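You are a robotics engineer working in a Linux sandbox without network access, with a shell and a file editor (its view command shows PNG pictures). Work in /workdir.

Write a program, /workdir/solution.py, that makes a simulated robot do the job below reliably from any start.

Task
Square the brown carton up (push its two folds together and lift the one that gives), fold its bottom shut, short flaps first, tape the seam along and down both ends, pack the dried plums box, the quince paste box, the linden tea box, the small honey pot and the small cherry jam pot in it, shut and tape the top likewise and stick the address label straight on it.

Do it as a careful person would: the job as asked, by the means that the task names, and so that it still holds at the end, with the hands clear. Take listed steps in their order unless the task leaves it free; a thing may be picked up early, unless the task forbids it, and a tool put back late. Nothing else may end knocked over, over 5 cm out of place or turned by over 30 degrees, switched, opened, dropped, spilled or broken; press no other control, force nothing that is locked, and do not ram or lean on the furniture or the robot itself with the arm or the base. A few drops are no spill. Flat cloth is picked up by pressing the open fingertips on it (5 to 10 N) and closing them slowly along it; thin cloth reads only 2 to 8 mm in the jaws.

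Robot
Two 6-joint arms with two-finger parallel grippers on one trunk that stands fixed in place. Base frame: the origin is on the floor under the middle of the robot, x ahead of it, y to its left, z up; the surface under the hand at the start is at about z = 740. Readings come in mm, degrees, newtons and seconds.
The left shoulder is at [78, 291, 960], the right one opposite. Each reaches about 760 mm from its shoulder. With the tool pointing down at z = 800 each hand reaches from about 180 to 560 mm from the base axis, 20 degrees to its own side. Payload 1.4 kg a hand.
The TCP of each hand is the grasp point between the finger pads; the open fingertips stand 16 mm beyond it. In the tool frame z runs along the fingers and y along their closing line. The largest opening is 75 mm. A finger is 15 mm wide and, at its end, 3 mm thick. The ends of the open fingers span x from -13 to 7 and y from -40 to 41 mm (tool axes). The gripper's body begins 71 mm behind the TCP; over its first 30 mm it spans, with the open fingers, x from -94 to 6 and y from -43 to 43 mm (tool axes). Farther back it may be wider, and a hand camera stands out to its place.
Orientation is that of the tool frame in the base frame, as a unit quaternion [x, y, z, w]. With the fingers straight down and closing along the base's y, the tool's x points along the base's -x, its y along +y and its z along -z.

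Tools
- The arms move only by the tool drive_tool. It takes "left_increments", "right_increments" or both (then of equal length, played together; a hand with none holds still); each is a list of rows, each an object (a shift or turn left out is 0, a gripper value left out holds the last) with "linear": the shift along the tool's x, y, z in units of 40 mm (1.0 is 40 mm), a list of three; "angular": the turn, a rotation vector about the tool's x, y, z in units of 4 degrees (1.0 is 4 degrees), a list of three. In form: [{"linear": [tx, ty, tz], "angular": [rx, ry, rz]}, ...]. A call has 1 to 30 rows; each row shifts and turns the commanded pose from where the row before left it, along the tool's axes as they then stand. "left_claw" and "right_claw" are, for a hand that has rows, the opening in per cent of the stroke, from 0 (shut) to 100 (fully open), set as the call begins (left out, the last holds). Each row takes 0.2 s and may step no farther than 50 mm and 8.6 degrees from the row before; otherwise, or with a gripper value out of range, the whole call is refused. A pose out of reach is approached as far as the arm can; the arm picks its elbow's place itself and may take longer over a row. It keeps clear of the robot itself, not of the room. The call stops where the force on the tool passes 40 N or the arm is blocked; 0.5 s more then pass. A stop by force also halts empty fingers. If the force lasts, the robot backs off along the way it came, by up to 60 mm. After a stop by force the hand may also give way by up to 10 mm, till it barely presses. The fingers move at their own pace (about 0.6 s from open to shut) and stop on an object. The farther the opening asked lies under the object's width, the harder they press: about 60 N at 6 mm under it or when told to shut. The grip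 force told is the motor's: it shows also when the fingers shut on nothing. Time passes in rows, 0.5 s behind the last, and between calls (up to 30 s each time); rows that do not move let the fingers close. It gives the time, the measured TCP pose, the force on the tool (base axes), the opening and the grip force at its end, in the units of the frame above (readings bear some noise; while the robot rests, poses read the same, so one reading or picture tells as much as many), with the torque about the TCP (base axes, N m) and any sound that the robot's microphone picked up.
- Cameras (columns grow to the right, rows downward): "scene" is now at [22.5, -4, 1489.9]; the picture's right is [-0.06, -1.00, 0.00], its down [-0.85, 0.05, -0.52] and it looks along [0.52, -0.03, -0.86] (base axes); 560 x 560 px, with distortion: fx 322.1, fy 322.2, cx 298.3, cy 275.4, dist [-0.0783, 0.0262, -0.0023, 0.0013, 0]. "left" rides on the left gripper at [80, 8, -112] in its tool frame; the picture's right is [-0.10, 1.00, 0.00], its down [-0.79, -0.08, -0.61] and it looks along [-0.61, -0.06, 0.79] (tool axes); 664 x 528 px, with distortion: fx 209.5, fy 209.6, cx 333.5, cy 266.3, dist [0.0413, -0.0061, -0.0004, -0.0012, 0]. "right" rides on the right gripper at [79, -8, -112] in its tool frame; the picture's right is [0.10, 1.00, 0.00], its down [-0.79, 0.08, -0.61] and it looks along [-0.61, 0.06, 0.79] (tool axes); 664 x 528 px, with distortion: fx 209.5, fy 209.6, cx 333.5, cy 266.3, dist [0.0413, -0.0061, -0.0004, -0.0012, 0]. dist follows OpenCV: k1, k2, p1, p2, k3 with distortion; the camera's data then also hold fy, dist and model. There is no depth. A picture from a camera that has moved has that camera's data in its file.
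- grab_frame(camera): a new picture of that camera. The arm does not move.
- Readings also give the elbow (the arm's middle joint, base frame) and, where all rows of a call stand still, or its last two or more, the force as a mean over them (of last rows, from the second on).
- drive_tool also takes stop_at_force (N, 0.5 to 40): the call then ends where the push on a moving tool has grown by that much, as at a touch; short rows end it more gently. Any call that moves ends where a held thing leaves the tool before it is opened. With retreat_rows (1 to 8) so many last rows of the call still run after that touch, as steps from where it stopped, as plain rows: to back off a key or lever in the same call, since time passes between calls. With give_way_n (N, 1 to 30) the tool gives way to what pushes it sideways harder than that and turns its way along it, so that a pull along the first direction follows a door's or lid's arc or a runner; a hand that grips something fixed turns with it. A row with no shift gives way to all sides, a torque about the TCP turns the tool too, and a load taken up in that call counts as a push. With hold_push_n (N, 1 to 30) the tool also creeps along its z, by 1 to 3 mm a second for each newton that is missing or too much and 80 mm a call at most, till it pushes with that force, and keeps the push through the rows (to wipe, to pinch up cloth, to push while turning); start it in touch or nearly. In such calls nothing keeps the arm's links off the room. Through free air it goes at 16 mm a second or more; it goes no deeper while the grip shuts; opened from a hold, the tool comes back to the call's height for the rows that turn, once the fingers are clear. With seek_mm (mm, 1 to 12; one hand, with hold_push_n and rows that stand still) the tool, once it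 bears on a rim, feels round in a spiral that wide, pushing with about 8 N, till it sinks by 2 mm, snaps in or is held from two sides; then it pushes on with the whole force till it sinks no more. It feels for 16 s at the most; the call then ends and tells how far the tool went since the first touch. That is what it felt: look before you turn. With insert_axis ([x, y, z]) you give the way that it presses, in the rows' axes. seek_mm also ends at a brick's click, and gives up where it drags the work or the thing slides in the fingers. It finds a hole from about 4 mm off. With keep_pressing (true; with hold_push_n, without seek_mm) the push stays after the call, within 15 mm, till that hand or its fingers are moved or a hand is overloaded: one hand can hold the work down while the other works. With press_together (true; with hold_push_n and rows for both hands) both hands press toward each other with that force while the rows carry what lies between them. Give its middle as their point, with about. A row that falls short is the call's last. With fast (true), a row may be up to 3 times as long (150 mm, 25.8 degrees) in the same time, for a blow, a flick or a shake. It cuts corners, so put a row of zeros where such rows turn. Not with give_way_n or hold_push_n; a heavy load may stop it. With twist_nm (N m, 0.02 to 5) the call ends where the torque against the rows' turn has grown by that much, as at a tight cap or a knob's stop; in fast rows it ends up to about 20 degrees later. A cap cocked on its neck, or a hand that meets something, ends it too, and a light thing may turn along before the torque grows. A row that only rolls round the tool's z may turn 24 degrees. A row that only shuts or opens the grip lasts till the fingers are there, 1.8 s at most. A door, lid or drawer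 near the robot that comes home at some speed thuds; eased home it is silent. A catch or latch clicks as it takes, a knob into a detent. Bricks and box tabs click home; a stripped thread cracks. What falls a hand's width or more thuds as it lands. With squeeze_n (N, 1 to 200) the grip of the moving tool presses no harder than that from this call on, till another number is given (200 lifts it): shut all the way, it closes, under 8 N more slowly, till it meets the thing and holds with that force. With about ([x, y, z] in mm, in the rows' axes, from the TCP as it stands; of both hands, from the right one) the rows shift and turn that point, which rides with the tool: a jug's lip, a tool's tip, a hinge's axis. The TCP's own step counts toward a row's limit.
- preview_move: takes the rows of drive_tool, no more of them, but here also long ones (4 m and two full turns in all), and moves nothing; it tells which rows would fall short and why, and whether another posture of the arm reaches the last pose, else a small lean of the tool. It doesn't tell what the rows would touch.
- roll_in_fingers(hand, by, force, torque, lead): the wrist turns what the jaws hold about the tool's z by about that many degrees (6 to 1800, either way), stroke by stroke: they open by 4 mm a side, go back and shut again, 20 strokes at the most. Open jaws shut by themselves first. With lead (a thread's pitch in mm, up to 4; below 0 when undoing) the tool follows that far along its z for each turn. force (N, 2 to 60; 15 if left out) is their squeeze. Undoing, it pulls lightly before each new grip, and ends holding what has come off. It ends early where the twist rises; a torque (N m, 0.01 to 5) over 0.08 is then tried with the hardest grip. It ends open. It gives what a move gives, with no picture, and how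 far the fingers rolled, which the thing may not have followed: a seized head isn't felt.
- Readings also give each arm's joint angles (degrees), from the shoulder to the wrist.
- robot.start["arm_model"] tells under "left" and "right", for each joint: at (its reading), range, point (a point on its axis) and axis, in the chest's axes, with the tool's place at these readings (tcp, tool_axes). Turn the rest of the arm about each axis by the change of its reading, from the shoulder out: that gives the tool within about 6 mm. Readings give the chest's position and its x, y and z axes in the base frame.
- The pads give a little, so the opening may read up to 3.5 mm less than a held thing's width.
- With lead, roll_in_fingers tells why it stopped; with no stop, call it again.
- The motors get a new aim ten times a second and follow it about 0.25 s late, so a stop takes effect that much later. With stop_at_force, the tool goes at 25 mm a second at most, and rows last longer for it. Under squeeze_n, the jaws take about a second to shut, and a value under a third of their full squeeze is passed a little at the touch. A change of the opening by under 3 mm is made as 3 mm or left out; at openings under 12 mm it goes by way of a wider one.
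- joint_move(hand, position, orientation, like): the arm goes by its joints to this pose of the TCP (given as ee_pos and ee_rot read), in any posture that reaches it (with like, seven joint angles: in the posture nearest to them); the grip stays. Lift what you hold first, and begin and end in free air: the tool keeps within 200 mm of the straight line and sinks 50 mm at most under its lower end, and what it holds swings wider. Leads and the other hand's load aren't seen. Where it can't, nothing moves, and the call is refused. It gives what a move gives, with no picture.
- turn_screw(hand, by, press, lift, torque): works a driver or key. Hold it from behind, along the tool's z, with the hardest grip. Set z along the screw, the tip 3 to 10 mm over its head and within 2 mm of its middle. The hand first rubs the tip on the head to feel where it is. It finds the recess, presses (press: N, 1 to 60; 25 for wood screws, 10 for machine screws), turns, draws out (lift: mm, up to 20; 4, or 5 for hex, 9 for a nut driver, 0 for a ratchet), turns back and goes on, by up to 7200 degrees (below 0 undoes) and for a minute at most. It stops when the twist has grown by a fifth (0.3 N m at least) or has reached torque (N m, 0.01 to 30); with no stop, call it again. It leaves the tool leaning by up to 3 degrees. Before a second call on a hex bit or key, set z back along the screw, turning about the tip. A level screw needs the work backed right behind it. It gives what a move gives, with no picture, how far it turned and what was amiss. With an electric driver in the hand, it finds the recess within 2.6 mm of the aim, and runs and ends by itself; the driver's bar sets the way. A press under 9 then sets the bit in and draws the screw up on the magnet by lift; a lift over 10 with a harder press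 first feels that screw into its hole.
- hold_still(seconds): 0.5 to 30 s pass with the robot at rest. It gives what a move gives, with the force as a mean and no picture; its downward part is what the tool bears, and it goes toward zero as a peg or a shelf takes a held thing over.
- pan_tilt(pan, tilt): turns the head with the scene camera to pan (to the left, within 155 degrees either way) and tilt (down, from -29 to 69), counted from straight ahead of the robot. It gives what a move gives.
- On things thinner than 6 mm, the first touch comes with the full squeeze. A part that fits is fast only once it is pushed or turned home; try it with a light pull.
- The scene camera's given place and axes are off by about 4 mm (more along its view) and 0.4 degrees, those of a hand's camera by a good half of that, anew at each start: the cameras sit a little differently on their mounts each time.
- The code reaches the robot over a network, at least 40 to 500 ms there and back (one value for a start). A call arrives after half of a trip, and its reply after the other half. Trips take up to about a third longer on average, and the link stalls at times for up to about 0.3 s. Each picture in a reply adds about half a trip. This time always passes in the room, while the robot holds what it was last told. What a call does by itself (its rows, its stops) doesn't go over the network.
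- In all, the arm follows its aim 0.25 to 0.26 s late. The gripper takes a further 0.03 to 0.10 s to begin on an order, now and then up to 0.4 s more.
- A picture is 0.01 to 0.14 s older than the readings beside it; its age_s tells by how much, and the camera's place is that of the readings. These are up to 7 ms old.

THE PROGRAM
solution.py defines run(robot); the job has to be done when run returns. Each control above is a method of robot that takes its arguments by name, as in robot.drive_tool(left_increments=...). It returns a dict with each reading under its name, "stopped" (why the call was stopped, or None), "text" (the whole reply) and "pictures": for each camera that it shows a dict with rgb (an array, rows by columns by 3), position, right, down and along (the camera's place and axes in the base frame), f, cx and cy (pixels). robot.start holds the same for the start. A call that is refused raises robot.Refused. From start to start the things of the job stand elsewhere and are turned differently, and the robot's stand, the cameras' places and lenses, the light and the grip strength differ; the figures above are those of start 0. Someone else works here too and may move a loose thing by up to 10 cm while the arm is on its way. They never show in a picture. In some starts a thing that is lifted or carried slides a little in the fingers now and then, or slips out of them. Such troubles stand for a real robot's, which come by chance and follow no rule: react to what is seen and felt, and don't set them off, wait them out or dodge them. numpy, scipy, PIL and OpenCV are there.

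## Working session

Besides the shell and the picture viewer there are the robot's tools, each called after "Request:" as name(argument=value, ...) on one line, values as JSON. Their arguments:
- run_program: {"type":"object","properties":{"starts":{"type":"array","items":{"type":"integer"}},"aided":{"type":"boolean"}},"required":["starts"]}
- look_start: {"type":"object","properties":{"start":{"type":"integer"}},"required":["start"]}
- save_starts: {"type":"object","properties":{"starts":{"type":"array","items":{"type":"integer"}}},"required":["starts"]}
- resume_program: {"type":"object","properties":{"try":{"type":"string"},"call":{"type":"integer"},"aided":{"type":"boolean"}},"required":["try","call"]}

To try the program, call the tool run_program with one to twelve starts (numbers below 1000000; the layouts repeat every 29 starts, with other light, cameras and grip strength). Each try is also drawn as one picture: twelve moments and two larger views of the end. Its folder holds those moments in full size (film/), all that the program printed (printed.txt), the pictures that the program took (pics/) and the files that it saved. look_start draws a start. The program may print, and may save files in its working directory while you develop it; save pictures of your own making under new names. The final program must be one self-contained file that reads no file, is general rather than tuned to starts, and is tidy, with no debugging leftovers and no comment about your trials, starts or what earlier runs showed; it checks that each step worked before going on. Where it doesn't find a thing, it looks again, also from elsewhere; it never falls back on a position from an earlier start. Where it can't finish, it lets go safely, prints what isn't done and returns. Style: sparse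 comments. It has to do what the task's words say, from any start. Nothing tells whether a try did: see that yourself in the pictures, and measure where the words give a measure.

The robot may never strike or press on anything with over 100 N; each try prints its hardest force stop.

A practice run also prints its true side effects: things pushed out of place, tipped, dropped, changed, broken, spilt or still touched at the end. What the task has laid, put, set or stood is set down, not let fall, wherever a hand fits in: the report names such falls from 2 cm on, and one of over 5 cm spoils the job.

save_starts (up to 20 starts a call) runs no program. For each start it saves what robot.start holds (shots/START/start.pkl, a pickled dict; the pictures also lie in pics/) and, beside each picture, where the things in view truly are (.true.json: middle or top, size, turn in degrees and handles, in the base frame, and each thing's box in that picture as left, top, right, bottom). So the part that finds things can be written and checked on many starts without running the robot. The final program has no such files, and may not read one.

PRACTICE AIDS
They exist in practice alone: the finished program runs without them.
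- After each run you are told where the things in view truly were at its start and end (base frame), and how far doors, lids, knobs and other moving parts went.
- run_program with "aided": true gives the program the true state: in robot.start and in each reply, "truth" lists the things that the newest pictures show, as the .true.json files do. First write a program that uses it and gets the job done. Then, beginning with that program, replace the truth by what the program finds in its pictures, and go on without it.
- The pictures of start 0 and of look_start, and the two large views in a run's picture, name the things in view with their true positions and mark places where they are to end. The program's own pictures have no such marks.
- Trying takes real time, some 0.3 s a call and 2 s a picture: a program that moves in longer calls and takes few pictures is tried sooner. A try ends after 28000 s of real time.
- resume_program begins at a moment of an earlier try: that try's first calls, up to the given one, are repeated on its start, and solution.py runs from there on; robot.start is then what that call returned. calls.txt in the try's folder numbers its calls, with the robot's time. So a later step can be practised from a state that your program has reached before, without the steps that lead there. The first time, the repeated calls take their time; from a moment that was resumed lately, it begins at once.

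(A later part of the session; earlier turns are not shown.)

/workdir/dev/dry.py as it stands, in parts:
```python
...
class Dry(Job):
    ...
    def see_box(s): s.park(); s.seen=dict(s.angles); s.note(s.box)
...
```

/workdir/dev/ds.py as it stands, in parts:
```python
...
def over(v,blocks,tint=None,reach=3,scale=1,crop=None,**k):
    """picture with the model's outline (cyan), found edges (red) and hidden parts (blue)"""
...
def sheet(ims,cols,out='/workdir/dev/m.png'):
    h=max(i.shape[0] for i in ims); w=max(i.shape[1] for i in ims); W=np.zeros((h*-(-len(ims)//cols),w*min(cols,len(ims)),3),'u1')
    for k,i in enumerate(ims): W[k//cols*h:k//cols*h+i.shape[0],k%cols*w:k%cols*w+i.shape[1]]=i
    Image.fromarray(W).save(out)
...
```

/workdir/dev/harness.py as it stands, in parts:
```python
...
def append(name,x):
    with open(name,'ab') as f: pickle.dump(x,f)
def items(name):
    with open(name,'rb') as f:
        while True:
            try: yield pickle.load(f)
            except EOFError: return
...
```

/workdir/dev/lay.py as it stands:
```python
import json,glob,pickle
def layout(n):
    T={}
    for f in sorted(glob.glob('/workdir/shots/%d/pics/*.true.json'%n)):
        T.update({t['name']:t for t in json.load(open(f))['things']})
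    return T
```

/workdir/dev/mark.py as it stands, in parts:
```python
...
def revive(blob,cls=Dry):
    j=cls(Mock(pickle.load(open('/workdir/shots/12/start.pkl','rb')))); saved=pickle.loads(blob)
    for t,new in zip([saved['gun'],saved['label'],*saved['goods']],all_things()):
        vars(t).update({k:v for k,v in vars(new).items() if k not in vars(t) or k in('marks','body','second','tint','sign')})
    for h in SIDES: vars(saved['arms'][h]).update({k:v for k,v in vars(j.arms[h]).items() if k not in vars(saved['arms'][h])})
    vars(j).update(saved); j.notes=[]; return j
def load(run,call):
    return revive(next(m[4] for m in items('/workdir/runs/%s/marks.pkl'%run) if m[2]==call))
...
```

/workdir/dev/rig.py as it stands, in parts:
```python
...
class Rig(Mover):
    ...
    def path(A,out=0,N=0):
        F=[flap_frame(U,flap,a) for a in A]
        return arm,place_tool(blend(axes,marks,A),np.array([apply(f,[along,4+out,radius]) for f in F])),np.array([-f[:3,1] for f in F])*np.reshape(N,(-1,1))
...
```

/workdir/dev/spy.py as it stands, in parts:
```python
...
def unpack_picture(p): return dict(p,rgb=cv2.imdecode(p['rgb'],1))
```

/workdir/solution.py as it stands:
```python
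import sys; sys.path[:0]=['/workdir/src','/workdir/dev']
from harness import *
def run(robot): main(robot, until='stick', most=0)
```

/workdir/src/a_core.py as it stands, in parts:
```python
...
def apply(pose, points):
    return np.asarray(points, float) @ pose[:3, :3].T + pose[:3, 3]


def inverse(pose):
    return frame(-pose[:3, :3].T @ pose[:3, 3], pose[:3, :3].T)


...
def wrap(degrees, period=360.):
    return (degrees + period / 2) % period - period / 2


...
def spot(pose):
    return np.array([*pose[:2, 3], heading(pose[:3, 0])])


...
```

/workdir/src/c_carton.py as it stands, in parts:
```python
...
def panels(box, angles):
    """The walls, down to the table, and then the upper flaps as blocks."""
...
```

```bash
cd /workdir && cat src/d_view.py && cat dev/mark.py dev/ds.py && ls runs/088_start12/pics | tail -12
```

```text
from c_carton import *


# ---------------------------------------------------------------- pictures

# hue, its spread, weakest and strongest colouring, darkest and lightest
TINTS = {'card': (-24, 24, .24, 1, -2.2, 1), 'red': (3, 16, .65, 9, -2.5, 1), 'orange': (-38, 14, .55, 9, -2, 1),
         'yellow': (-62, 20, .48, 9, -2, 1), 'purple': (50, 22, .42, 9, -2.2, .1), 'green': (-122, 32, .17, 9, -2, .1),
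         'white': (30, 55, .09, .3, .12, 9), 'slate': (78, 30, .17, .7, -2.6, -.45), 'table': (0, 999, -1, .1, -.7, .5)}


class View:
    """A picture with its camera's true pose. Colours are log ratios to the table's green: red/green, blue/green, green."""

    def __init__(self, picture, pose, balls=(), green=None):
        self.pose, self.tints = pose, {}
        self.focal, self.middle = np.array([picture['f'], picture['fy']]), np.array([picture['cx'], picture['cy']])
        self.dist = np.array(picture['dist'], float)
        self.rgb = cv2.GaussianBlur(np.asarray(picture['rgb'], np.float32), (0, 0), .6) + 6
        self.clear = np.ones(self.rgb.shape[:2], np.float32)
        self.hide(balls)
        red, mid, blue = np.log(self.rgb).transpose(2, 0, 1)
        colour = np.dstack([red - mid, blue - mid, mid])
        spots = grid(np.arange(380, 700, 8), np.arange(-500, 500, 8), TABLE)
        seen = self.at(colour, spots)[self.at(self.clear, spots, 0) > .9]
        seen = seen[(seen[:, 0] < 0) & (seen[:, 1] < 0) & (seen[:, :2].sum(1) < -.16) & (seen[:, 2] > 3.9)]
        self.green = np.median(seen, 0) if green is None or len(seen) > 600 else green
        self.colour = (colour - self.green).astype(np.float32)

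    def hide(self, balls):
        ring = np.radians(np.arange(0, 360, 30))
        for *centre, radius in balls:
            ray = centre - self.pose[:3, 3]
            if ray @ self.pose[:3, 2] > radius + np.linalg.norm(ray) * .35:
                across = pointing(ray, self.pose[:3, 1] + .1)[:, :2] * (radius + 3 + np.linalg.norm(ray) / 60)
                self.fill(self.clear, centre + np.c_[np.cos(ring), np.sin(ring)] @ across.T, 0)

    def fill(self, layer, points, value=1):
        corners = np.clip(self.project(points), -3000, 3000) * 16
        cv2.fillConvexPoly(layer, cv2.convexHull(corners.astype(np.int32)), value, shift=4)

    def project(self, points, pose=None):
        pose = self.pose if pose is None else pose
        v = (np.asarray(points, float) - pose[:3, 3]) @ pose[:3, :3]
        x, y = np.moveaxis(v[..., :2] / np.maximum(v[..., 2:], 1e-3), -1, 0)
        k1, k2, p1, p2, k3 = self.dist
        r = np.minimum(x * x + y * y, 5)
        bent = np.stack([x * k + 2 * p1 * x * y + p2 * (r + 2 * x * x), y * k + 2 * p2 * x * y + p1 * (r + 2 * y * y)], -1)
        return bent * self.focal + self.middle

    def read(self, layer, pixels, outside=np.nan):
        flat = np.clip(pixels, -9, 9999).astype(np.float32).reshape(-1, 2)
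        rows = np.pad(flat, ((0, 1024 - len(flat) % 1024), (0, 0))).reshape(-1, 1024, 2)
        values = cv2.remap(layer, rows, None, cv2.INTER_LINEAR, borderValue=(outside,) * 4)
        return values.reshape(-1, *layer.shape[2:])[:len(flat)].reshape(*pixels.shape[:-1], *layer.shape[2:])

    def at(self, layer, points, outside=np.nan):
        return self.read(layer, self.project(points), outside)

    def ground(self, pixels, height=TABLE):
        lens = np.array([[self.focal[0], 0, self.middle[0]], [0, self.focal[1], self.middle[1]], [0, 0, 1]])
        flat = cv2.undistortPoints(np.reshape(pixels, (-1, 1, 2)).astype(float), lens, self.dist)[:, 0]
        rays = np.c_[flat, np.ones(len(flat))] @ self.pose[:3, :3].T
        return self.pose[:3, 3] + rays * ((height - self.pose[2, 3]) / np.minimum(rays[:, 2], -1e-3))[:, None]

    def tint(self, name):
        """For each pixel, from 0 to 1, whether it has this colour."""
        if name == 'any':
            return 1 - self.tint('table')
        if name not in self.tints:
            hue, spread, weakest, strongest, darkest, lightest = TINTS[name]
            red, blue, light = self.colour.transpose(2, 0, 1)
            strength, off = np.hypot(red, blue), np.abs(wrap(np.degrees(np.arctan2(blue, red)) - hue))
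            tests = (spread - off) / 8, (strength - weakest) / .06, (strongest - strength) / .06, (light - darkest) / .2, (lightest - light) / .2
            self.tints[name] = np.clip(np.min(tests, 0) + .5, 0, 1).astype(np.float32)
        return self.tints[name]

    def cover(self, blocks):
        layer = np.zeros_like(self.clear)
        for pose, half in blocks:
            self.fill(layer, apply(pose, HULL * half))
        return layer


HULL = grid(*[[-1, 0, 1]] * 3).reshape(-1, 3)


# ---------------------------------------------------------------- fitting blocks to pictures

def struck(blocks, eye, targets, depth):
    """Whether the rays from the eye toward the targets meet a block within so many times their length."""
    hit = np.zeros(len(targets), bool)
    for pose, half in blocks:
        axes = np.linalg.inv(pose[:3, :3]).T
        start, rays = (eye - pose[:3, 3]) @ axes, (targets - eye) @ axes + 1e-9
        ends = np.array([-half - start, half - start])[:, None] / rays
        enter, leave = ends.min(0).max(1), ends.max(0).min(1)
        hit |= (enter < leave) & (enter < depth) & (leave > 0)
    return hit


def outline(blocks, eye, step):
    """Points on the blocks' visible contours: place, direction, outward normal, block, and whether only background lies beyond."""
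    rows = []
    for index, (pose, half) in enumerate(blocks):
        seen = np.linalg.solve(pose[:3, :3], eye - pose[:3, 3])
        for k, a, b in itertools.product(np.flatnonzero(half > 4), (-1, 1), (-1, 1)):
            i, j = (k + 1) % 3, (k + 2) % 3
            if (a * seen[i] > half[i]) != (b * seen[j] > half[j]):
                count = max(1, int(2 * half[k] / step))
                corner = a * half[i] * pose[:3, i] + b * half[j] * pose[:3, j]
                normal = unit(np.cross(pose[:3, k], pose[:3, 3] + corner - eye))
                normal *= np.sign(normal @ (a * pose[:3, i] + b * pose[:3, j]))
                places = pose[:3, 3] + corner + np.outer((np.arange(count) + .5) / count * 2 - 1, half[k] * pose[:3, k])
                rows.append(np.c_[places, np.tile([*pose[:3, k], *normal, index], (count, 1))])
    rows = np.vstack(rows)
    rows = rows[~struck(blocks, eye, rows[:, :3] + rows[:, 6:9] * .4, 1.008)]
    places, normals = rows[:, :3], rows[:, 6:9]
    free = ~np.any([struck(blocks, eye, places + normals * out, np.inf) for out in (.4, 4, 8)], 0)
    return places, rows[:, 3:6], normals, rows[:, 9].astype(int), free


def stretched(blocks):
    return np.array([pose * np.r_[half, 1] for pose, half in blocks])


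def find_edges(view, blocks, tint, reach, step=8, inner=False):
    """Looks across the contours for the picture's edges. Returns block, place in it, pixel and normal of each, and the share found."""
    places, along, out, owner, free = outline(blocks, view.pose[:3, 3], step)
    pixels = view.project(places)
    normals = (view.project(places + along) - pixels) @ [[0, 1], [-1, 0]]
    normals /= np.linalg.norm(normals, axis=1, keepdims=True) + 1e-9
    normals *= np.sign(((view.project(places + out) - pixels) * normals).sum(1, keepdims=True))
    shifts = np.arange(-reach - 2.5, reach + 2.6, .5)
    spots = pixels[:, None] + shifts[:, None] * normals[:, None]
    member, rgb = view.read(view.tint(tint), spots, 0), view.read(view.rgb, spots, 0)
    clear = ndimage.minimum_filter1d(view.read(view.clear, spots, 0), 11)[:, 5:-5] > .9
    change = rgb[:, 6:-4] - rgb[:, 4:-6]
    inside, beyond = np.maximum(member[:, :-10], member[:, 2:-8]), member[:, 10:]
    contrast = np.linalg.norm(change, axis=-1)
    rim = (inside > .5) & (beyond < .5)
    hue = np.linalg.norm(change - change.mean(-1, keepdims=True), axis=-1)
    strength = np.where(free[:, None], rim * (hue + contrast * .1) * 4, inner * (inside > .5) * contrast) * clear
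    best = (strength * (1 - .3 * (shifts[5:-5] / reach) ** 2)).argmax(1)
    top = strength[np.arange(len(best)), best]
    weights = np.clip(strength - top[:, None] * .6, 0, None) * (np.abs(np.arange(strength.shape[1]) - best[:, None]) <= 3)
    pixels = pixels + normals * (weights @ shifts[5:-5] / (weights.sum(1) + 1e-9))[:, None]
    visible = clear[:, int(2 * reach)] & ((places - view.pose[:3, 3]) @ view.pose[:3, 2] > 20)
    found = (top > 8) & visible
    local = np.einsum('nij,nj->ni', np.linalg.inv(stretched(blocks))[owner, :3], np.c_[places, np.ones(len(places))])
    return owner[found], local[found], pixels[found], normals[found], (found & free).sum() / ((visible & free).sum() + 3)


def fit(views, model, guess, spread, tint, reaches=(10, 6, 4, 3, 2), cameras=None, worth=40, **options):
    """Adjusts the values from which model makes blocks (and cameras the views' poses). Also gives the share of the outline that matches."""
    guess = np.array(guess, float)
    values, spread = guess.copy(), np.broadcast_to(spread, guess.shape)

    def errors(values):
        poses = stretched(model(values))
        parts = []
        for view, camera, (owner, local, pixels, normals, _) in zip(views, cameras(values) if cameras else [None] * len(views), edges):
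            places = np.einsum('nij,nj->ni', poses[owner, :3, :3], local) + poses[owner, :3, 3]
            parts.append(((view.project(places, camera) - pixels) * normals).sum(1))
        return np.concatenate(parts)

    for reach in reaches:
        edges = [find_edges(view, model(values), tint, reach, **options) for view in views]
        counts = [len(found[0]) for found in edges]
        trust = np.repeat(np.minimum(1, worth / (np.array(counts) + 1)), counts) / max(.7, reach / 4) ** 2
        error = errors(values)
        slopes = np.transpose([errors(values + step) - error for step in np.diag(spread / 100)]) * 100
        change, pull = np.zeros(len(values)), (values - guess) / spread
        for scale in (.6, .35, .25):
            weighted = slopes.T * trust / (1 + ((error + slopes @ change) / max(.7, reach * scale)) ** 2) ** 2
            change = -np.linalg.solve(weighted @ slopes + np.eye(len(values)), weighted @ error + pull)
        values = values + change * spread
        for view, camera in zip(views, cameras(values) if cameras else ()):
            view.pose = camera
    close = np.mean(np.abs(errors(values)) < 1.5) if sum(counts) else 0
    return values, close * np.mean([found[-1] for found in edges])


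def misses(view, blocks, tint):
    """How many points of the contours have no edge in the picture."""
    places, _, out, _, free = outline(blocks, view.pose[:3, 3], 6)
    pixels = view.project(places)
    normals = view.project(places + out) - pixels
    spots = pixels[:, None] + np.arange(-3, 4)[:, None] * (normals / (np.linalg.norm(normals, axis=1, keepdims=True) + 1e-9))[:, None]
    member, light = view.read(view.tint(tint), spots, 0), view.read(view.colour, spots, 0)[..., 2]
    step = np.abs(light[:, 3:-1] - light[:, 1:-3]).max(1)
    edge = member[:, :2].max(1) * np.where(free, 1 - member[:, -1], np.minimum(step / .25, 1))
    return (1 - edge) @ (view.read(view.clear, spots, 0).min(1) > .9)


def search(view, blocks, tint, middle, spread, step, yaws, beyond=None):
    """The best (match, x, y, yaw) on a grid for blocks on the table: the colour just inside their outline and not just outside."""
    offsets = np.arange(-spread, spread + 1, step)
    shifts, best = grid(offsets, offsets, 0).reshape(-1, 1, 3), (-1, 0, 0, 0)
    member, other = view.tint(tint), view.tint(beyond) if beyond else 1 - view.tint(tint)
    for yaw in yaws:
        places, _, out, _, free = outline(moved(stand(*middle, yaw), blocks), view.pose[:3, 3], max(6, step))
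        inner, outer = (view.project(places[free] + out[free] * side * max(4, step * .8) + shifts) for side in (-1, 1))
        clear = view.read(view.clear, inner, 0) * view.read(view.clear, outer, 0)
        match = (view.read(member, inner, 0) * view.read(other, outer, 0) * clear).sum(1) / (.8 * clear.sum(1) + .2 * free.sum() + 1)
        best = max(best, (match.max(), *(middle + shifts[match.argmax(), 0, :2]), yaw))
    return best


def patches(view, tint, least, height, region=None):
    """Middles of the colour's patches of at least so many square mm, on the plane at that height; the largest first."""
    mask = ((view.tint(tint) * view.clear > .5) * (1 if region is None else region)).astype(np.uint8)
    found = []
    for contour in cv2.findContours(cv2.morphologyEx(mask, cv2.MORPH_CLOSE, np.ones((3, 3))), cv2.RETR_EXTERNAL, cv2.CHAIN_APPROX_NONE)[0]:
        hull = cv2.convexHull(view.ground(contour, height)[:, :2].astype(np.float32))
        moments = cv2.moments(hull)
        if moments['m00'] > least:
            found.append((moments['m00'], np.array([moments['m10'], moments['m01']]) / moments['m00'], hull[:, 0]))
    return sorted(found, key=lambda patch: -patch[0])
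"""load(run_start, call) -> Dry job at that checkpoint"""
import sys; sys.path[:0]=['/workdir/src','/workdir/dev']
from dry import *
from harness import items,unpack_picture
def revive(blob,cls=Dry):
    j=cls(Mock(pickle.load(open('/workdir/shots/12/start.pkl','rb')))); saved=pickle.loads(blob)
    for t,new in zip([saved['gun'],saved['label'],*saved['goods']],all_things()):
        vars(t).update({k:v for k,v in vars(new).items() if k not in vars(t) or k in('marks','body','second','tint','sign')})
    for h in SIDES: vars(saved['arms'][h]).update({k:v for k,v in vars(j.arms[h]).items() if k not in vars(saved['arms'][h])})
    vars(j).update(saved); j.notes=[]; return j
def load(run,call):
    return revive(next(m[4] for m in items('/workdir/runs/%s/marks.pkl'%run) if m[2]==call))
def describe(R): z=R[:3,2]; return '(lean %.0f to %.0f, x to %.0f/%.0f)'%(np.degrees(np.arccos(-z[2])),heading(z),heading(R[:3,0]),np.degrees(np.arcsin(R[2,0])))
"""survey dataset helpers"""
import sys,pickle,glob; sys.path[:0]=['/workdir/src','/workdir/dev']
import numpy as np
from lay import layout
from d_view import *
np.set_printoptions(precision=2,suppress=True,linewidth=200)
def load(n):
    st,sh=pickle.load(open(glob.glob('/workdir/runs/*_start%d/survey.pkl'%n)[0],'rb')); T=layout(n%29)
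    for s in sh: T.update({t['name']:t for t in s[3] or []})
    return st,sh,T
def flat_truth(T):
    t=T['brown carton inside']; w=T.get('brown carton'); 
    if w: return frame([*w['centre'][:2],740],turn(Z,w['yaw']+90))@frame([0,-75,0])
    return frame([*t['top'][:2],740],turn(Z,t['yaw']+90))@frame([45,-75,0])
def pose(t): return frame(t['centre'],turn(Z,t['yaw']))
SETS=sorted({int(f.split('start')[1].split('/')[0]) for f in glob.glob('/workdir/runs/*/survey.pkl')})
from e_eyes import *
import time
def replay(n,cls=None):
    st,sh,T=load(n)
    class M:
        start=st
        def grab_frame(s,camera): return {'pictures':{camera:s.pic}}
    m=M(); b=(cls or Eyes)(m); shots=[]; b.wait=lambda t:None
    for c,p,R,_ in sh:
        for h,a in b.arms.items(): a.read_q,a.read_pose,a.width=R[h]
        m.pic=p; v=b.look(c); a=b.arms.get(c); shots.append((a,a.read_q if a else None,v))
    return b,shots,T
from PIL import Image
def over(v,blocks,tint=None,reach=3,scale=1,crop=None,**k):
    """picture with the model's outline (cyan), found edges (red) and hidden parts (blue)"""
    im=np.clip(v.rgb-6,0,255).astype('u1'); im[v.clear<.5]=im[v.clear<.5]//2+np.array([0,0,70],'u1')
    P=v.project(outline(blocks,v.pose[:3,3],3)[0]) if blocks else np.zeros((0,2)); o=np.zeros(2)
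    if crop:
        C=np.clip(P,0,660); m=(C.min(0)+C.max(0))/2; r=max(np.ptp(C,axis=0).max()*.6,15); o=np.round(m-r); n=int(2*r); scale=crop/n
        im=np.array(Image.fromarray(im).crop([*o.astype(int),*(o+n).astype(int)]))
    im=cv2.resize(im,(crop,crop),interpolation=cv2.INTER_CUBIC) if crop else cv2.resize(im,None,fx=scale,fy=scale,interpolation=cv2.INTER_AREA if scale<1 else cv2.INTER_CUBIC)
    def dots(P,c,r):
        for p in ((P-o+.5)*scale-.5).round().astype(int): cv2.circle(im,tuple(int(x) for x in np.clip(p,-9,9999)),r,c,-1)
    dots(P,(0,255,255),0)
    if tint: dots(find_edges(v,blocks,tint,reach,**k)[2],(255,0,0),1)
    return im
def sheet(ims,cols,out='/workdir/dev/m.png'):
    h=max(i.shape[0] for i in ims); w=max(i.shape[1] for i in ims); W=np.zeros((h*-(-len(ims)//cols),w*min(cols,len(ims)),3),'u1')
    for k,i in enumerate(ims): W[k//cols*h:k//cols*h+i.shape[0],k%cols*w:k%cols*w+i.shape[1]]=i
    Image.fromarray(W).save(out)
def cal(b,shots,K): return b.calibrate([s[2] for s in shots],{a:np.array([q for x,q,_ in shots if x is a]) for a in b.arms.values()},K)
def calibrated(n,cls=None):
    b,shots,T=replay(n,cls); b.find_table(shots[0][2]); arms,b.head_error,K,poses=pickle.load(open('/tmp/cal%d.pkl'%n,'rb'))
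    for h,a in b.arms.items(): vars(a).update(vars(arms[h]))
    for s,p in zip(shots,poses): s[2].pose=p
    return b,[s[2] for s in shots],T,K
def thing_truth(T,name):
    t=next((t for n,t in T.items() if n.endswith(name)),None)
    if t is None: return None
    p=stand(*t['centre'][:2],t['yaw'])
    return p@frame([-65.3,-16,0]) if 'gun' in name else p@frame(axes=turn(Z,90)) if 'label' in name else p
def thing_err(T,t):
    p=thing_truth(T,t.name)
    if p is None or t.pose is None: return None
    e=spot(t.pose)-spot(p); e[2]=0 if 'pot' in t.name else wrap(e[2],180 if 'box' in t.name else 360); return e
883_scene.json
883_scene.png
904_scene.json
904_scene.png
906_scene.json
906_scene.png
921_left.json
921_left.png
922_right.json
922_right.png
923_scene.json
923_scene.png
```

```bash
cd /workdir && export OMP_NUM_THREADS=1 OPENBLAS_NUM_THREADS=1; cat dev/spy.py dev/dry.py; python3 - <<'E'
import sys; sys.path[:0]=['src','dev']
from PIL import Image
import numpy as np
ims=[]
for f in ['883_scene','906_scene','923_scene']:
    im=Image.open('runs/088_start12/pics/%s.png'%f).crop((250,170,430,350)).resize((540,540),Image.BICUBIC); ims.append(np.array(im)[...,:3])
Image.fromarray(np.hstack(ims)).save('dev/m.png')
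E
```

```text
"""dev harness: logging, truth, shots, checkpoints and resume"""
import sys,pickle,glob,traceback,time,os; sys.path[:0]=['/workdir/src','/workdir/dev']
import numpy as np,cv2
np.set_printoptions(precision=1,suppress=True,linewidth=190)
LOG=None
def log(*a):
    global LOG
    LOG=LOG or open('log.txt','w'); print(*a,file=LOG,flush=True)
class Spy:
    def __init__(s,robot): s.real=robot; s.start=robot.start; s.Refused=robot.Refused; s.n=0; s.truth={}; s.last=robot.start; s.time=robot.start['time']; s.see(robot.start)
    def see(s,r): s.truth.update({t['name']:t for t in r.get('truth') or []})
    def __getattr__(s,name):
        def call(**k):
            r=getattr(s.real,name)(**k); s.n+=1; s.last=r; s.time=r.get('time',s.time)
            if name not in('preview_move','grab_frame'):
                extra=[l for l in r['text'].split('\n') if l and not l.startswith(('left_','right_','time','chest','head','left joints','right joints','stops so far'))]
                extra=[l for l in extra if 'rip' not in l or 'snap' in l]
                if extra: log('   TEXT',s.n,*[e[:150] for e in extra])
            return r
        return call
def pack_picture(p): return dict(p,rgb=cv2.imencode('.png',np.asarray(p['rgb']))[1])
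def unpack_picture(p): return dict(p,rgb=cv2.imdecode(p['rgb'],1))
"""offline run of the whole job with perfect perception: python3 dev/dry.py LAYOUT... [-v] [-s FIRSTSTEP]"""
import sys,os,pickle,glob,time,traceback,copy; sys.path[:0]=['/workdir/src','/workdir/dev']
from j_job import *
from lay import layout
np.set_printoptions(precision=0,suppress=True,linewidth=200)
V='-v' in sys.argv; UNTIL=sys.argv[sys.argv.index('-u')+1] if '-u' in sys.argv else None
class Mock:
    class Refused(Exception): pass
    def __init__(s,st): s.start=st; s.r=dict(st,stopped=None,text=''); s.rows=0; s.calls=0
    def drive_tool(s,**k): s.rows+=len(k.get('left_increments') or k['right_increments'])+4; s.calls+=1; return s.r
    def hold_still(s,**k): return s.r
    preview_move=joint_move=pan_tilt=hold_still
class Dry(Job):
    notes=None
    def say(s,*a): s.notes.append(' '.join(str(x) for x in a))
    def take(s,r):
        for a in s.arms.values(): a.read_q=a.aim-a.slack(a.aim); a.read_pose=a.nominal(a.read_q)
        return r
    def settle(s,*a,**k): pass
    def look(s,c='scene'): return None
    def find(s,v,t): return None
    def see(s,*t): s.park()
    def confirm(s,*a): pass
    def see_tube(s): s.park(); s.blocks['carton']=tube(s.base,s.opening)
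    def see_box(s): s.park(); s.seen=dict(s.angles); s.note(s.box)
    def check_held(s,a,last=None): a.width=a.thing.size[1]
    def felt(s,box,*a): return box
    def inspect_gun(s): pass
    def roll(s,*a,**k): super().roll(*a,**k); s.sounds.append('rip')
    def grip(s,a,mm,**k): a.width=2.6 if mm==0 and a.width in(30,74) else mm; s.robot.rows+=8; return 2.6 if mm==0 else mm
    def survey(s): s.park(); return True
    def drive(s,paths,leads=None,**k):
        n=max(map(len,paths.values())); Q={a:np.array(padded(paths.get(a,[a.aim]),n)) for a in s.arms.values()}
        o=['%s self %.0f'%(a.side,d) for a in paths for d in[s.self_room(a,Q[a]+np.array(padded((leads or {}).get(a,[a.lead]),n))).min()] if d<-1]
        d=ball_distance(*[a.balls(q) for a,q in Q.items()]).min(); o+=['arms %.0f'%d]*int(d<28)
        for a in paths:
            b=a.balls(Q[a])
            o+=['%s %s %.0f'%(a.side,nm,d) for nm,bl in s.blocks.items() if bl and nm not in('carton','table') and nm not in s.skip for d in [min(box_distance(b,*x).min() for x in bl)] if d<1]
        if o: s.say('!',[f.name for f in traceback.extract_stack() if 'src' in f.filename and 'motion' not in f.filename][-1],*o)
        return super().drive(paths,leads,**k)
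    skip=()
    def reach(s,arm,pose,o,mm=55,thing=None):
        s.skip=(thing.name,) if thing else ()
        return super().reach(arm,pose,o,mm,thing)
    def put_down(s,arm,pose):
        s.skip=(arm.thing.name,); s.say('put',spot(pose)); super().put_down(arm,pose)
    def carry(s,p): s.say('carry',p[-1]); super().carry(p)
    def drag(s,h,p,*a,**k): s.skip=k.get('ignore',()); r=super().drag(h,p,*a,**k); s.say('drag',spot(r)); return r
    def ready(s,plan,*a):
        r=super().ready(plan,*a); s.say('r=%.0f'%plan(s.box)[0]); return r
    def let_go(s):
        e=sys.exc_info(); s.say('TROUBLE',e[1],[(f.name,f.lineno) for f in traceback.extract_tb(e[2])[1:]]); raise StopIteration
def world(n):
    """start, table, leaflet, flat, poses"""
    f='/workdir/dev/worlds/%d.pkl'%n
    return pickle.load(open(f,'rb'))
def make(n,seed=0):
    st,table,leaflet,flat,poses=world(n); j=Dry(Mock(st)); j.notes=[]
    for a in j.arms.values(): a.offset=np.array([0,-.3,1.3,-1.1,.5,5.]); a.reset()
    j.table,j.leaflet=table,leaflet; j.blocks['table']=[block(table[0]@frame(-Z*50),[*table[1][:2]*2,100])]
    j.blocks['leaflet']=moved(leaflet,[(LEAFLET[0][0]@frame([30,0,0]),LEAFLET[0][1]+[30,0,0])]); j.base=flat@LOWER_WALL; j.blocks['carton']=tube(j.base,2)
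    for t in(j.gun,j.label,*j.goods): j.place(t,poses[t.name])
    return j
def go(n,until=None):
    j=make(n); t00=time.time(); out=[]
    for name,*step in j.steps():
        if until and name.startswith(until): return j
        if UNTIL and name.startswith(UNTIL): break
        j.notes=[]; t=time.time(); r=j.robot.rows; ok=True
        try: j.attempt(*step)
        except StopIteration: ok=False
        except Trouble as e: j.say('FAILED',e); ok=False
        bad=any(x[0] in'!TF' or (x[:2]=='r=' and float(x[2:])<5) for x in j.notes)
        if V or bad: out.append('  %-40s %4.0fs cpu %4.0fs  %s'%(name,(j.robot.rows-r)*.2,time.time()-t,'; '.join(dict.fromkeys(j.notes))))
        if not ok: break
    if out or V: print('%d: %s sim %.0fs cpu %.0fs calls %d'%(n,'ok' if ok else 'FAIL',j.robot.rows*.2,time.time()-t00,j.robot.calls),*out,sep='\n',flush=True); return j
if __name__=='__main__':
    L=[int(a) for a in sys.argv[1:] if a.isdigit()] or sorted(int(os.path.basename(f)[:-4]) for f in glob.glob('/workdir/dev/worlds/*.pkl'))
    if len(L)==1: go(L[0])
    else:
        from multiprocessing import Pool
        def one(n): go(n)
        with Pool(2) as p: p.map(one,L,1)
```

View /workdir/dev/m.png

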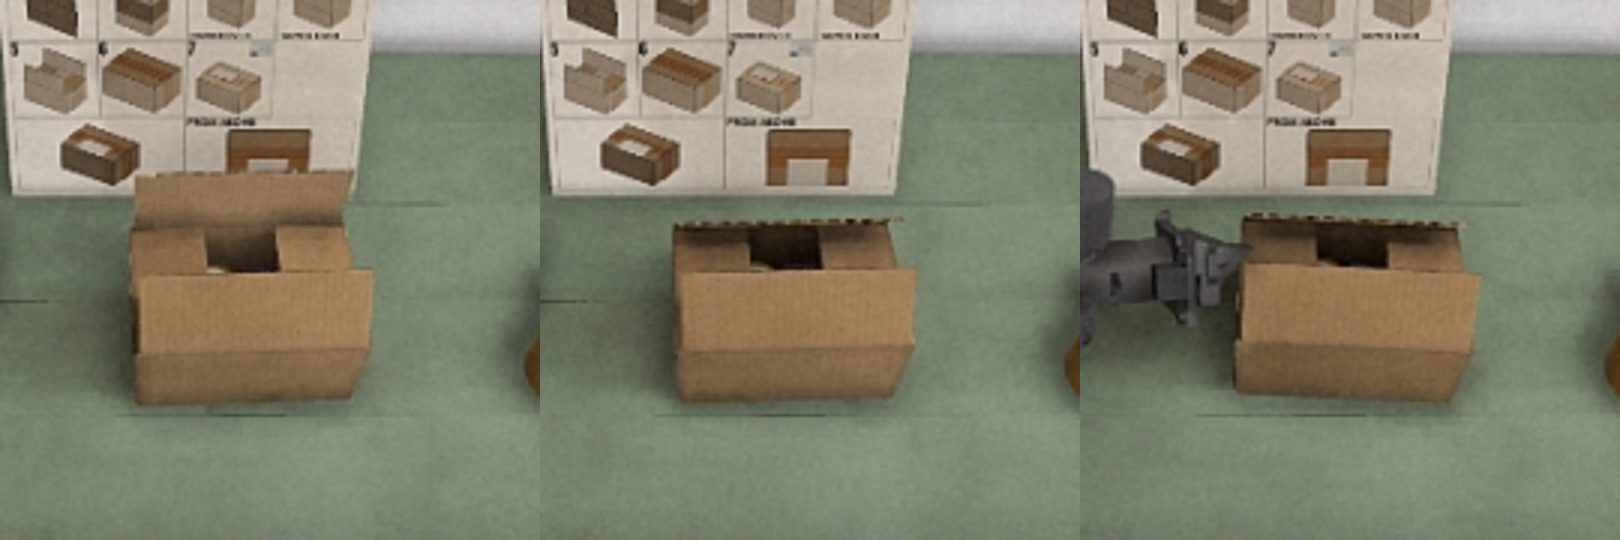

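```bash
cd /workdir && export OMP_NUM_THREADS=1 OPENBLAS_NUM_THREADS=1; cat dev/old.py; python3 - <<'E'
import sys; sys.path[:0]=['src','dev']
from harness import *
for r in sorted(glob.glob('runs/*/cases.pkl')):
    C=list(items(r)); print(r,[(c[0]) for c in C].count('box'),len(C))
C=[c for c in items('runs/088_start12/cases.pkl') if c[0]=='box']
for k in (0,5,-1):
    print(k,C[k][3][-1][4]); 
    for n,t in C[k][3][-1][3].items(): print('   ',n,{a:b for a,b in t.items() if a not in('name','box')} if 'carton' in n or 'flap' in n else '')
E
python3 -c "
import json;d=json.load(open('/workdir/runs/088_start12/pics/923_scene.json'));print(d.keys())"
```

```text
"""old start-12 shots with truth"""
from ds import *
def truth_box(T,a0=90):
    a=next((t['now'] for n,t in T.items() if n.endswith(('left wall','right wall'))),None) or next((180-t['now'] for n,t in T.items() if n.endswith('back wall')),a0)
    c,n=np.cos(np.radians(a)),np.sin(np.radians(a)); k=153.
    mid={'front':np.array([0,k/2]),'back':np.array([k*c,k/2-k*n]),'left':np.array([-111.5+k*c/2,k/2-k*n/2]),'right':np.array([111.5+k*c/2,k/2-k*n/2])}
    P,Q=[],[]; fl={}
    for nm,t in T.items():
        w=nm.split()
        if nm=='brown carton': P.append([0,k/2,0]); Q.append(t['centre'])
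        elif nm=='brown carton inside': P.append([0,0,-44.5]); Q.append(t['top'])
        elif nm.endswith('wall'): P.append([*mid[w[2]],0]); Q.append(t['centre'])
        elif nm.endswith('flap'): P.append([*mid[w[2]],(51 if w[2] in('front','back') else 47)*(1 if w[3]=='top' else -1)]); Q.append(t['pivot']); fl[w[2][0]+w[3][0]]=t['now']
    P,Q=np.array(P),np.array(Q); R=Rotation.align_vectors(Q-Q.mean(0),P-P.mean(0))[0].as_matrix()
    B=frame(Q.mean(0)-R@P.mean(0),R); U=an=None
    if abs(B[2,2])>.99:
        x=B[:3,0]*np.sign(B[1,0]); U=frame(apply(B,[k*c/2,0,0]),turn(Z,heading(x))); e='t' if B[2,2]>0 else 'b'; an={}
        for w,d in(('r',X),('l',-X),('f',Y),('b',-Y)):
            f=tuple(int(round(v)) for v in(U[:3,:3].T@B[:3,:3]@d)[:2]); an[f]=fl.get(w+e)
    return B,a,U,an
def shots(run):
    st=pickle.load(open('/workdir/shots/12/start.pkl','rb')); arms={h:Arm(st,h) for h in SIDES}
    for f in sorted(glob.glob('/workdir/runs/%03d_start12/shot*.pkl'%run)):
        c,p,T,H,truth=pickle.load(open(f,'rb'))
        if c!='scene' or not truth: continue
        balls=[]
        for h,a in arms.items(): a.width=H[h][1]; balls.append(a.balls(a.joints(H[h][0])[0])[0])
        yield f[-6:-4],View(p,T,np.vstack(balls),np.array([-.12,-.15,4.8])),{t['name']:t for t in truth}
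runs/077_start12/cases.pkl 0 22
runs/077_start18/cases.pkl 1 21
runs/077_start19/cases.pkl 1 22
runs/077_start20/cases.pkl 0 20
runs/077_start21/cases.pkl 1 19
runs/077_start22/cases.pkl 1 25
runs/078_start12/cases.pkl 6 10
runs/079_start12/cases.pkl 0 1
runs/080_start12/cases.pkl 8 9
runs/085_start12/cases.pkl 7 11
runs/086_start12/cases.pkl 3 5
runs/087_start12/cases.pkl 2 4
runs/088_start12/cases.pkl 23 35
0 408
    brown carton {'centre': [435.0, -192.0, 866.0], 'size': [220.0, 101.0, 4.0], 'yaw': -47.0, 'tilt': 90, 'foot_top_z': [816.0, 917.0]}
    dried plums box 
    brown carton inside {'top': [491.0, -140.0, 911.0], 'size': [208.0, 138.0], 'yaw': -47.0}
    quince paste box 
    linden tea box 
    small honey pot 
    small cherry jam pot 
    address label 
    red tape gun 
5 571
    brown carton {'centre': [492.0, -33.0, 792.0], 'size': [220.0, 101.0, 4.0], 'yaw': -115.0, 'tilt': 90, 'foot_top_z': [742.0, 843.0]}
    dried plums box 
    quince paste box 
    linden tea box 
    small honey pot 
    small cherry jam pot 
    address label 
    red tape gun 
-1 840
    brown carton {'centre': [575.0, -102.0, 792.0], 'size': [220.0, 101.0, 4.0], 'yaw': -88.0, 'tilt': 90, 'foot_top_z': [742.0, 843.0]}
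    dried plums box 
    quince paste box 
    small cherry jam pot 
    address label 
    red tape gun 
dict_keys(['position', 'right', 'down', 'along', 'f', 'cx', 'cy', 'fy', 'dist', 'model', 'age_s'])
```

```bash
cd /workdir && export OMP_NUM_THREADS=1 OPENBLAS_NUM_THREADS=1; cat dev/sub.py; cat > dev/cases.py <<'E'
"""replay perception cases: python3 dev/cases.py KIND RUNGLOB [-o] ; overlays -> dev/m.png"""
import sys; sys.path[:0]=['/workdir/src','/workdir/dev']
from mark import *
from ds import over,sheet
class Out(Exception): pass
class Replay(Job):
    def park(s,*a): pass
    def wait(s,t): pass
    def travel(s,*a,**k): pass
    def take(s,r): return r
    def look(s,c='scene'):
        own=[x for x in s.shots if x[0]==c]
        if s.used>=len(own): raise Out
        c,p,R,s.now,n=own[s.used]; s.used+=1
        for h,a in s.arms.items(): a.read_q,a.read_pose,a.width=R[h]
        s.robot.grab_frame=lambda camera:{'pictures':{camera:unpack_picture(p)}}; s.scene=(None,None)
        s.view=super().look(c); return s.view
def cases(kind,pattern):
    for f in sorted(glob.glob('/workdir/runs/%s/cases.pkl'%pattern)):
        for k,args,blob,shots in items(f):
            if k==kind and shots and shots[0]:
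                j=revive(blob,Replay); j.shots,j.used=shots,0; yield '%s/%d'%(f.split('/')[-2].replace('_start','s'),shots[0][4]),j,args
def tag(im,text): cv2.putText(im,text,(2,12),0,.42,(255,255,255),1,cv2.LINE_AA); return im
if __name__=='__main__':
    ims=[]
    for name,j,args in cases('box',sys.argv[1]):
        want=[round(j.angles[f]) for f in FLAPS]; t=time.time()
        try: j.see_box()
        except Out: print(name,'NOT FOUND'); continue
        got=[round(j.angles[f]) for f in FLAPS]; w=j.now.get('brown carton'); e=''
        if w: p=apply(inverse(j.box),w['centre']); e=np.array([p[0],abs(p[1])-HALF[1],wrap(w['yaw']-spot(j.box)[2],180)]).round(1)
        print(name,spot(j.box),want,'->',got,'err',e,'%.1fs'%(time.time()-t))
        ims.append(tag(over(j.view,panels(j.box,j.angles),crop=240),name))
    sheet(ims[-24:],6)
E
python3 dev/cases.py '0[78]*' | cut -c1-130
```

```text
def sub(f,a,b,n=1):
    p='/workdir/src/'+f if '/' not in f else '/workdir/'+f
    s=open(p).read(); assert s.count(a)>=1,(f,a); open(p,'w').write(s.replace(a,b) if n==0 else s.replace(a,b,n))
077s18/307 [417.  -36.3  99.3] [0, 0, 0, 0] -> [5, -2, -2, 5] err [ 4.3  2.8 -0.3] 0.1s
077s19/347 [419.1 -34.5  96.5] [0, 0, 0, 0] -> [4, -2, -1, 2] err [ 5.3  1.5 -0.5] 0.1s
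077s21/305 [390.  -53.7  99.3] [0, 0, 0, 0] -> [9, -2, 0, 1] err [ 4.1 -0.1 -0.3] 0.1s
077s22/385 [427.2 -23.7 101.7] [0, 0, 0, 0] -> [11, -3, 0, 1] err [ 5.3  0.2 -0.7] 0.1s
078s12/323 [405.3 -57.7  99.4] [0, 0, 0, 0] -> [3, -2, 0, 3] err [ 1.6  2.6 -0.4] 0.1s
078s12/325 [405.4 -57.7  99.5] [3, -2, 0, 3] -> [3, -2, 0, 3] err [ 1.8  2.7 -0.5] 0.1s
078s12/346 [408.9 -59.4  99.8] [78, 78, 0, 3] -> [77, 76, -1, 3] err [ 5.9  2.5 -0.8] 0.3s
078s12/348 [408.7 -59.4  99.8] [77, 76, -1, 3] -> [77, 76, -1, 3] err [ 5.9  2.4 -0.8] 0.1s
078s12/374 [413.9 -58.9 100.5] [86, 86, 40, 3] -> [86, 84, 33, 0] err [ 4.4  2.9 -1.5] 0.2s
078s12/376 [413.8 -58.8 100.5] [86, 84, 33, 0] -> [86, 84, 34, -1] err [ 4.3  2.8 -1.5] 0.1s
080s12/299 [390.8 -69.3  99.6] [0, 0, 0, 0] -> [2, 1, -2, 2] err [ 5.5  2.5 -1.6] 0.1s
080s12/301 [390.4 -69.2  99.2] [2, 1, -2, 2] -> [7, 1, -1, 2] err [ 4.8  2.2 -1.2] 0.1s
080s12/324 [392.3 -68.8  98.8] [78, 78, -1, 2] -> [77, 76, -2, 3] err [ 4.   3.1 -0.8] 0.3s
080s12/326 [392.3 -68.9  99. ] [77, 76, -2, 3] -> [75, 76, -3, 3] err [ 4.4  3.1 -1. ] 0.1s
080s12/361 [394.2 -69.2  99.7] [86, 86, 40, 3] -> [87, 85, 37, 0] err [ 3.2  0.3 -0.7] 0.2s
080s12/363 [394.3 -69.4  99.8] [87, 85, 37, 0] -> [87, 85, 37, 0] err [ 3.5  0.4 -0.8] 0.1s
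080s12/385 [ 491.4 -137.4  133. ] [87, 85, 37, 0] -> [88, 85, 37, 0] err [ 4.3  0.8 -1. ] 0.1s
080s12/413 [ 485.  -140.5  137.2] [88, 85, 37, 0] -> [89, 87, 35, 18] err [ 4.   1.5 -0.2] 0.1s
085s12/364 [394.5 -69.3  99.8] [87, 85, 37, 0] -> [87, 85, 37, 1] err [ 3.5  0.6 -0.8] 0.1s
085s12/386 [ 492.9 -138.7  133. ] [87, 85, 37, 1] -> [88, 85, 37, 0] err [ 4.2  0.2 -1. ] 0.1s
085s12/405 [ 493.9 -141.5  133.6] [86, 86, 37, 40] -> [88, 88, 35, 39] err [ 4.   1.  -0.6] 0.2s
085s12/407 [ 493.8 -141.4  133.6] [88, 88, 35, 39] -> [88, 87, 35, 39] err [ 3.9  1.  -0.6] 0.1s
085s12/519 [ 498.4 -139.   128.6] [90, 90, 90, 90] -> [90, 91, 50, 91] err [ 3.6  1.7 -0.6] 0.3s
085s12/544 [ 469.8 -138.6  143.9] [90, 91, 50, 91] -> [90, 90, 40, 92] err [ 5.2  0.9 -0.9] 0.1s
085s12/551 [ 470.  -138.7  143.9] [90, 90, 40, 92] -> [89, 89, 40, 91] err [ 5.4  0.9 -0.9] 0.1s
086s12/408 [ 493.9 -141.4  133.6] [88, 88, 35, 39] -> [88, 88, 35, 39] err [ 3.9  1.  -0.6] 0.1s
086s12/429 [ 435.2 -135.4  133. ] [88, 88, 35, 39] -> [88, 87, 35, 39] err [ 3.3  1.3 -1. ] 0.1sTraceback (most recent call last):
  File "/workdir/dev/cases.py", line 28, in <module>
    try: j.see_box()
         ~~~~~~~~~^^
  File "/workdir/src/e_eyes.py", line 258, in see_box
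    values = self.locate(model, [[*spot(self.box), 0, *angles] for angles in options], [20, 20, 8, 1.5, 10, 10, 10, 10])
  File "/workdir/src/e_eyes.py", line 236, in locate
    return self.seek('the carton', finder, hands=False)
           ~~~~~~~~~^^^^^^^^^^^^^^^^^^^^^^^^^^^^^^^^^^^
  File "/workdir/src/e_eyes.py", line 109, in seek
    raise Trouble('%s is not in view' % name)
a_core.Trouble: the carton is not in view
```

```bash
cd /workdir && export OMP_NUM_THREADS=1 OPENBLAS_NUM_THREADS=1; sed -i "s/except Out: print/except (Out,Trouble): print/" dev/cases.py; python3 dev/cases.py '08[6-8]*' | cut -c1-130
```

```text
086s12/408 [ 493.9 -141.4  133.6] [88, 88, 35, 39] -> [88, 88, 35, 39] err [ 3.9  1.  -0.6] 0.1s
086s12/429 [ 435.2 -135.4  133. ] [88, 88, 35, 39] -> [88, 87, 35, 39] err [ 3.3  1.3 -1. ] 0.1s
086s12/548 NOT FOUND
087s12/408 [ 493.8 -141.4  133.6] [88, 88, 35, 39] -> [88, 88, 35, 39] err [ 3.9  1.  -0.6] 0.1s
087s12/429 [ 435.3 -135.1  133.1] [88, 88, 35, 39] -> [88, 87, 35, 39] err [ 3.4  0.1 -1.1] 0.1s
088s12/408 [ 493.8 -141.4  133.6] [88, 88, 35, 39] -> [88, 88, 35, 39] err [ 3.9  1.  -0.6] 0.1s
088s12/521 [ 493.1 -142.5  133.4] [90, 90, 90, 90] -> [90, 91, 86, 91] err [ 4.   1.1 -1.4] 0.3s
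088s12/523 [ 493.5 -143.   133.6] [90, 91, 86, 91] -> [90, 91, 86, 91] err [ 4.8  1.1 -1.6] 0.1s
088s12/545 [441.7  -4.1 128.2] [90, 91, 86, 91] -> [90, 91, 86, 91] err [-0.6 -1.4 -0.2] 0.1s
088s12/569 [422.8  -2.8  65.3] [0, 0, 0, 0] -> [1, -1, -1, 0] err [ 1.5 -1.  -0.3] 0.1s
088s12/571 [422.9  -2.7  65.3] [1, -1, -1, 0] -> [1, -1, -1, 0] err [ 1.3 -1.1 -0.3] 0.1s
088s12/601 [422.8  -3.   65.4] [1, -1, -1, 0] -> [0, 0, 0, 0] err [ 1.6 -1.1 -0.4] 0.1s
088s12/603 [422.8  -3.2  65.4] [0, 0, 0, 0] -> [1, 0, 0, 0] err [ 1.7 -1.2 -0.4] 0.1s
088s12/638 [423.   -2.9  65.4] [1, 0, 0, 0] -> [1, 0, -1, 0] err [ 1.4 -1.3 -0.4] 0.1s
088s12/640 [422.9  -3.   65.3] [1, 0, -1, 0] -> [1, 0, -1, 0] err [ 1.5 -1.1 -0.3] 0.1s
088s12/672 [422.8  -3.   65.5] [1, 0, -1, 0] -> [1, 0, -1, 0] err [ 1.4 -1.1 -0.5] 0.1s
088s12/674 [422.9  -2.8  65.3] [1, 0, -1, 0] -> [1, -1, -1, 0] err [ 1.5 -1.1 -0.3] 0.1s
088s12/699 [423.   -2.6  65.3] [1, -1, -1, 0] -> [1, -1, -1, 0] err [ 1.2 -1.1 -0.3] 0.1s
088s12/701 [422.8  -2.7  65.3] [1, -1, -1, 0] -> [1, -1, 0, 0] err [ 1.4 -1.  -0.3] 0.1s
088s12/732 [423.   -2.9  65.4] [1, -1, 0, 0] -> [1, 0, -1, 0] err [ 1.4 -1.2 -0.4] 0.1s
088s12/734 [422.9  -2.8  65.2] [1, 0, -1, 0] -> [1, 0, 0, 0] err [ 1.5 -1.1 -0.2] 0.1s
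088s12/759 [423.3  -2.4  65.1] [78, 78, 0, 0] -> [73, 78, 0, 0] err [ 1.2 -1.3 -0.1] 0.3s
088s12/761 [423.4  -2.3  65. ] [73, 78, 0, 0] -> [73, 78, 0, 0] err [ 1.2 -1.4 -0. ] 0.1s
088s12/781 [498.4 -99.9  92.9] [73, 78, 0, 0] -> [72, 60, 0, 0] err [ 0.1 -1.8 -0.9] 0.1s
088s12/815 [ 496.8 -101.5   92.3] [86, 86, 40, 0] -> [86, 86, 33, 0] err [ 0.4 -1.3 -0.3] 0.2s
088s12/817 [ 496.8 -101.6   92.6] [86, 86, 33, 0] -> [87, 86, 33, 0] err [ 0.2 -1.2 -0.6] 0.1s
088s12/838 [ 499.3 -104.4   91.8] [86, 86, 33, 40] -> [86, 86, 33, 44] err [ 0.  -0.8  0.2] 0.2s
088s12/840 [ 499.3 -104.5   92. ] [86, 86, 33, 44] -> [87, 87, 34, 55] err [-0.1 -0.7 -0. ] 0.1s
```

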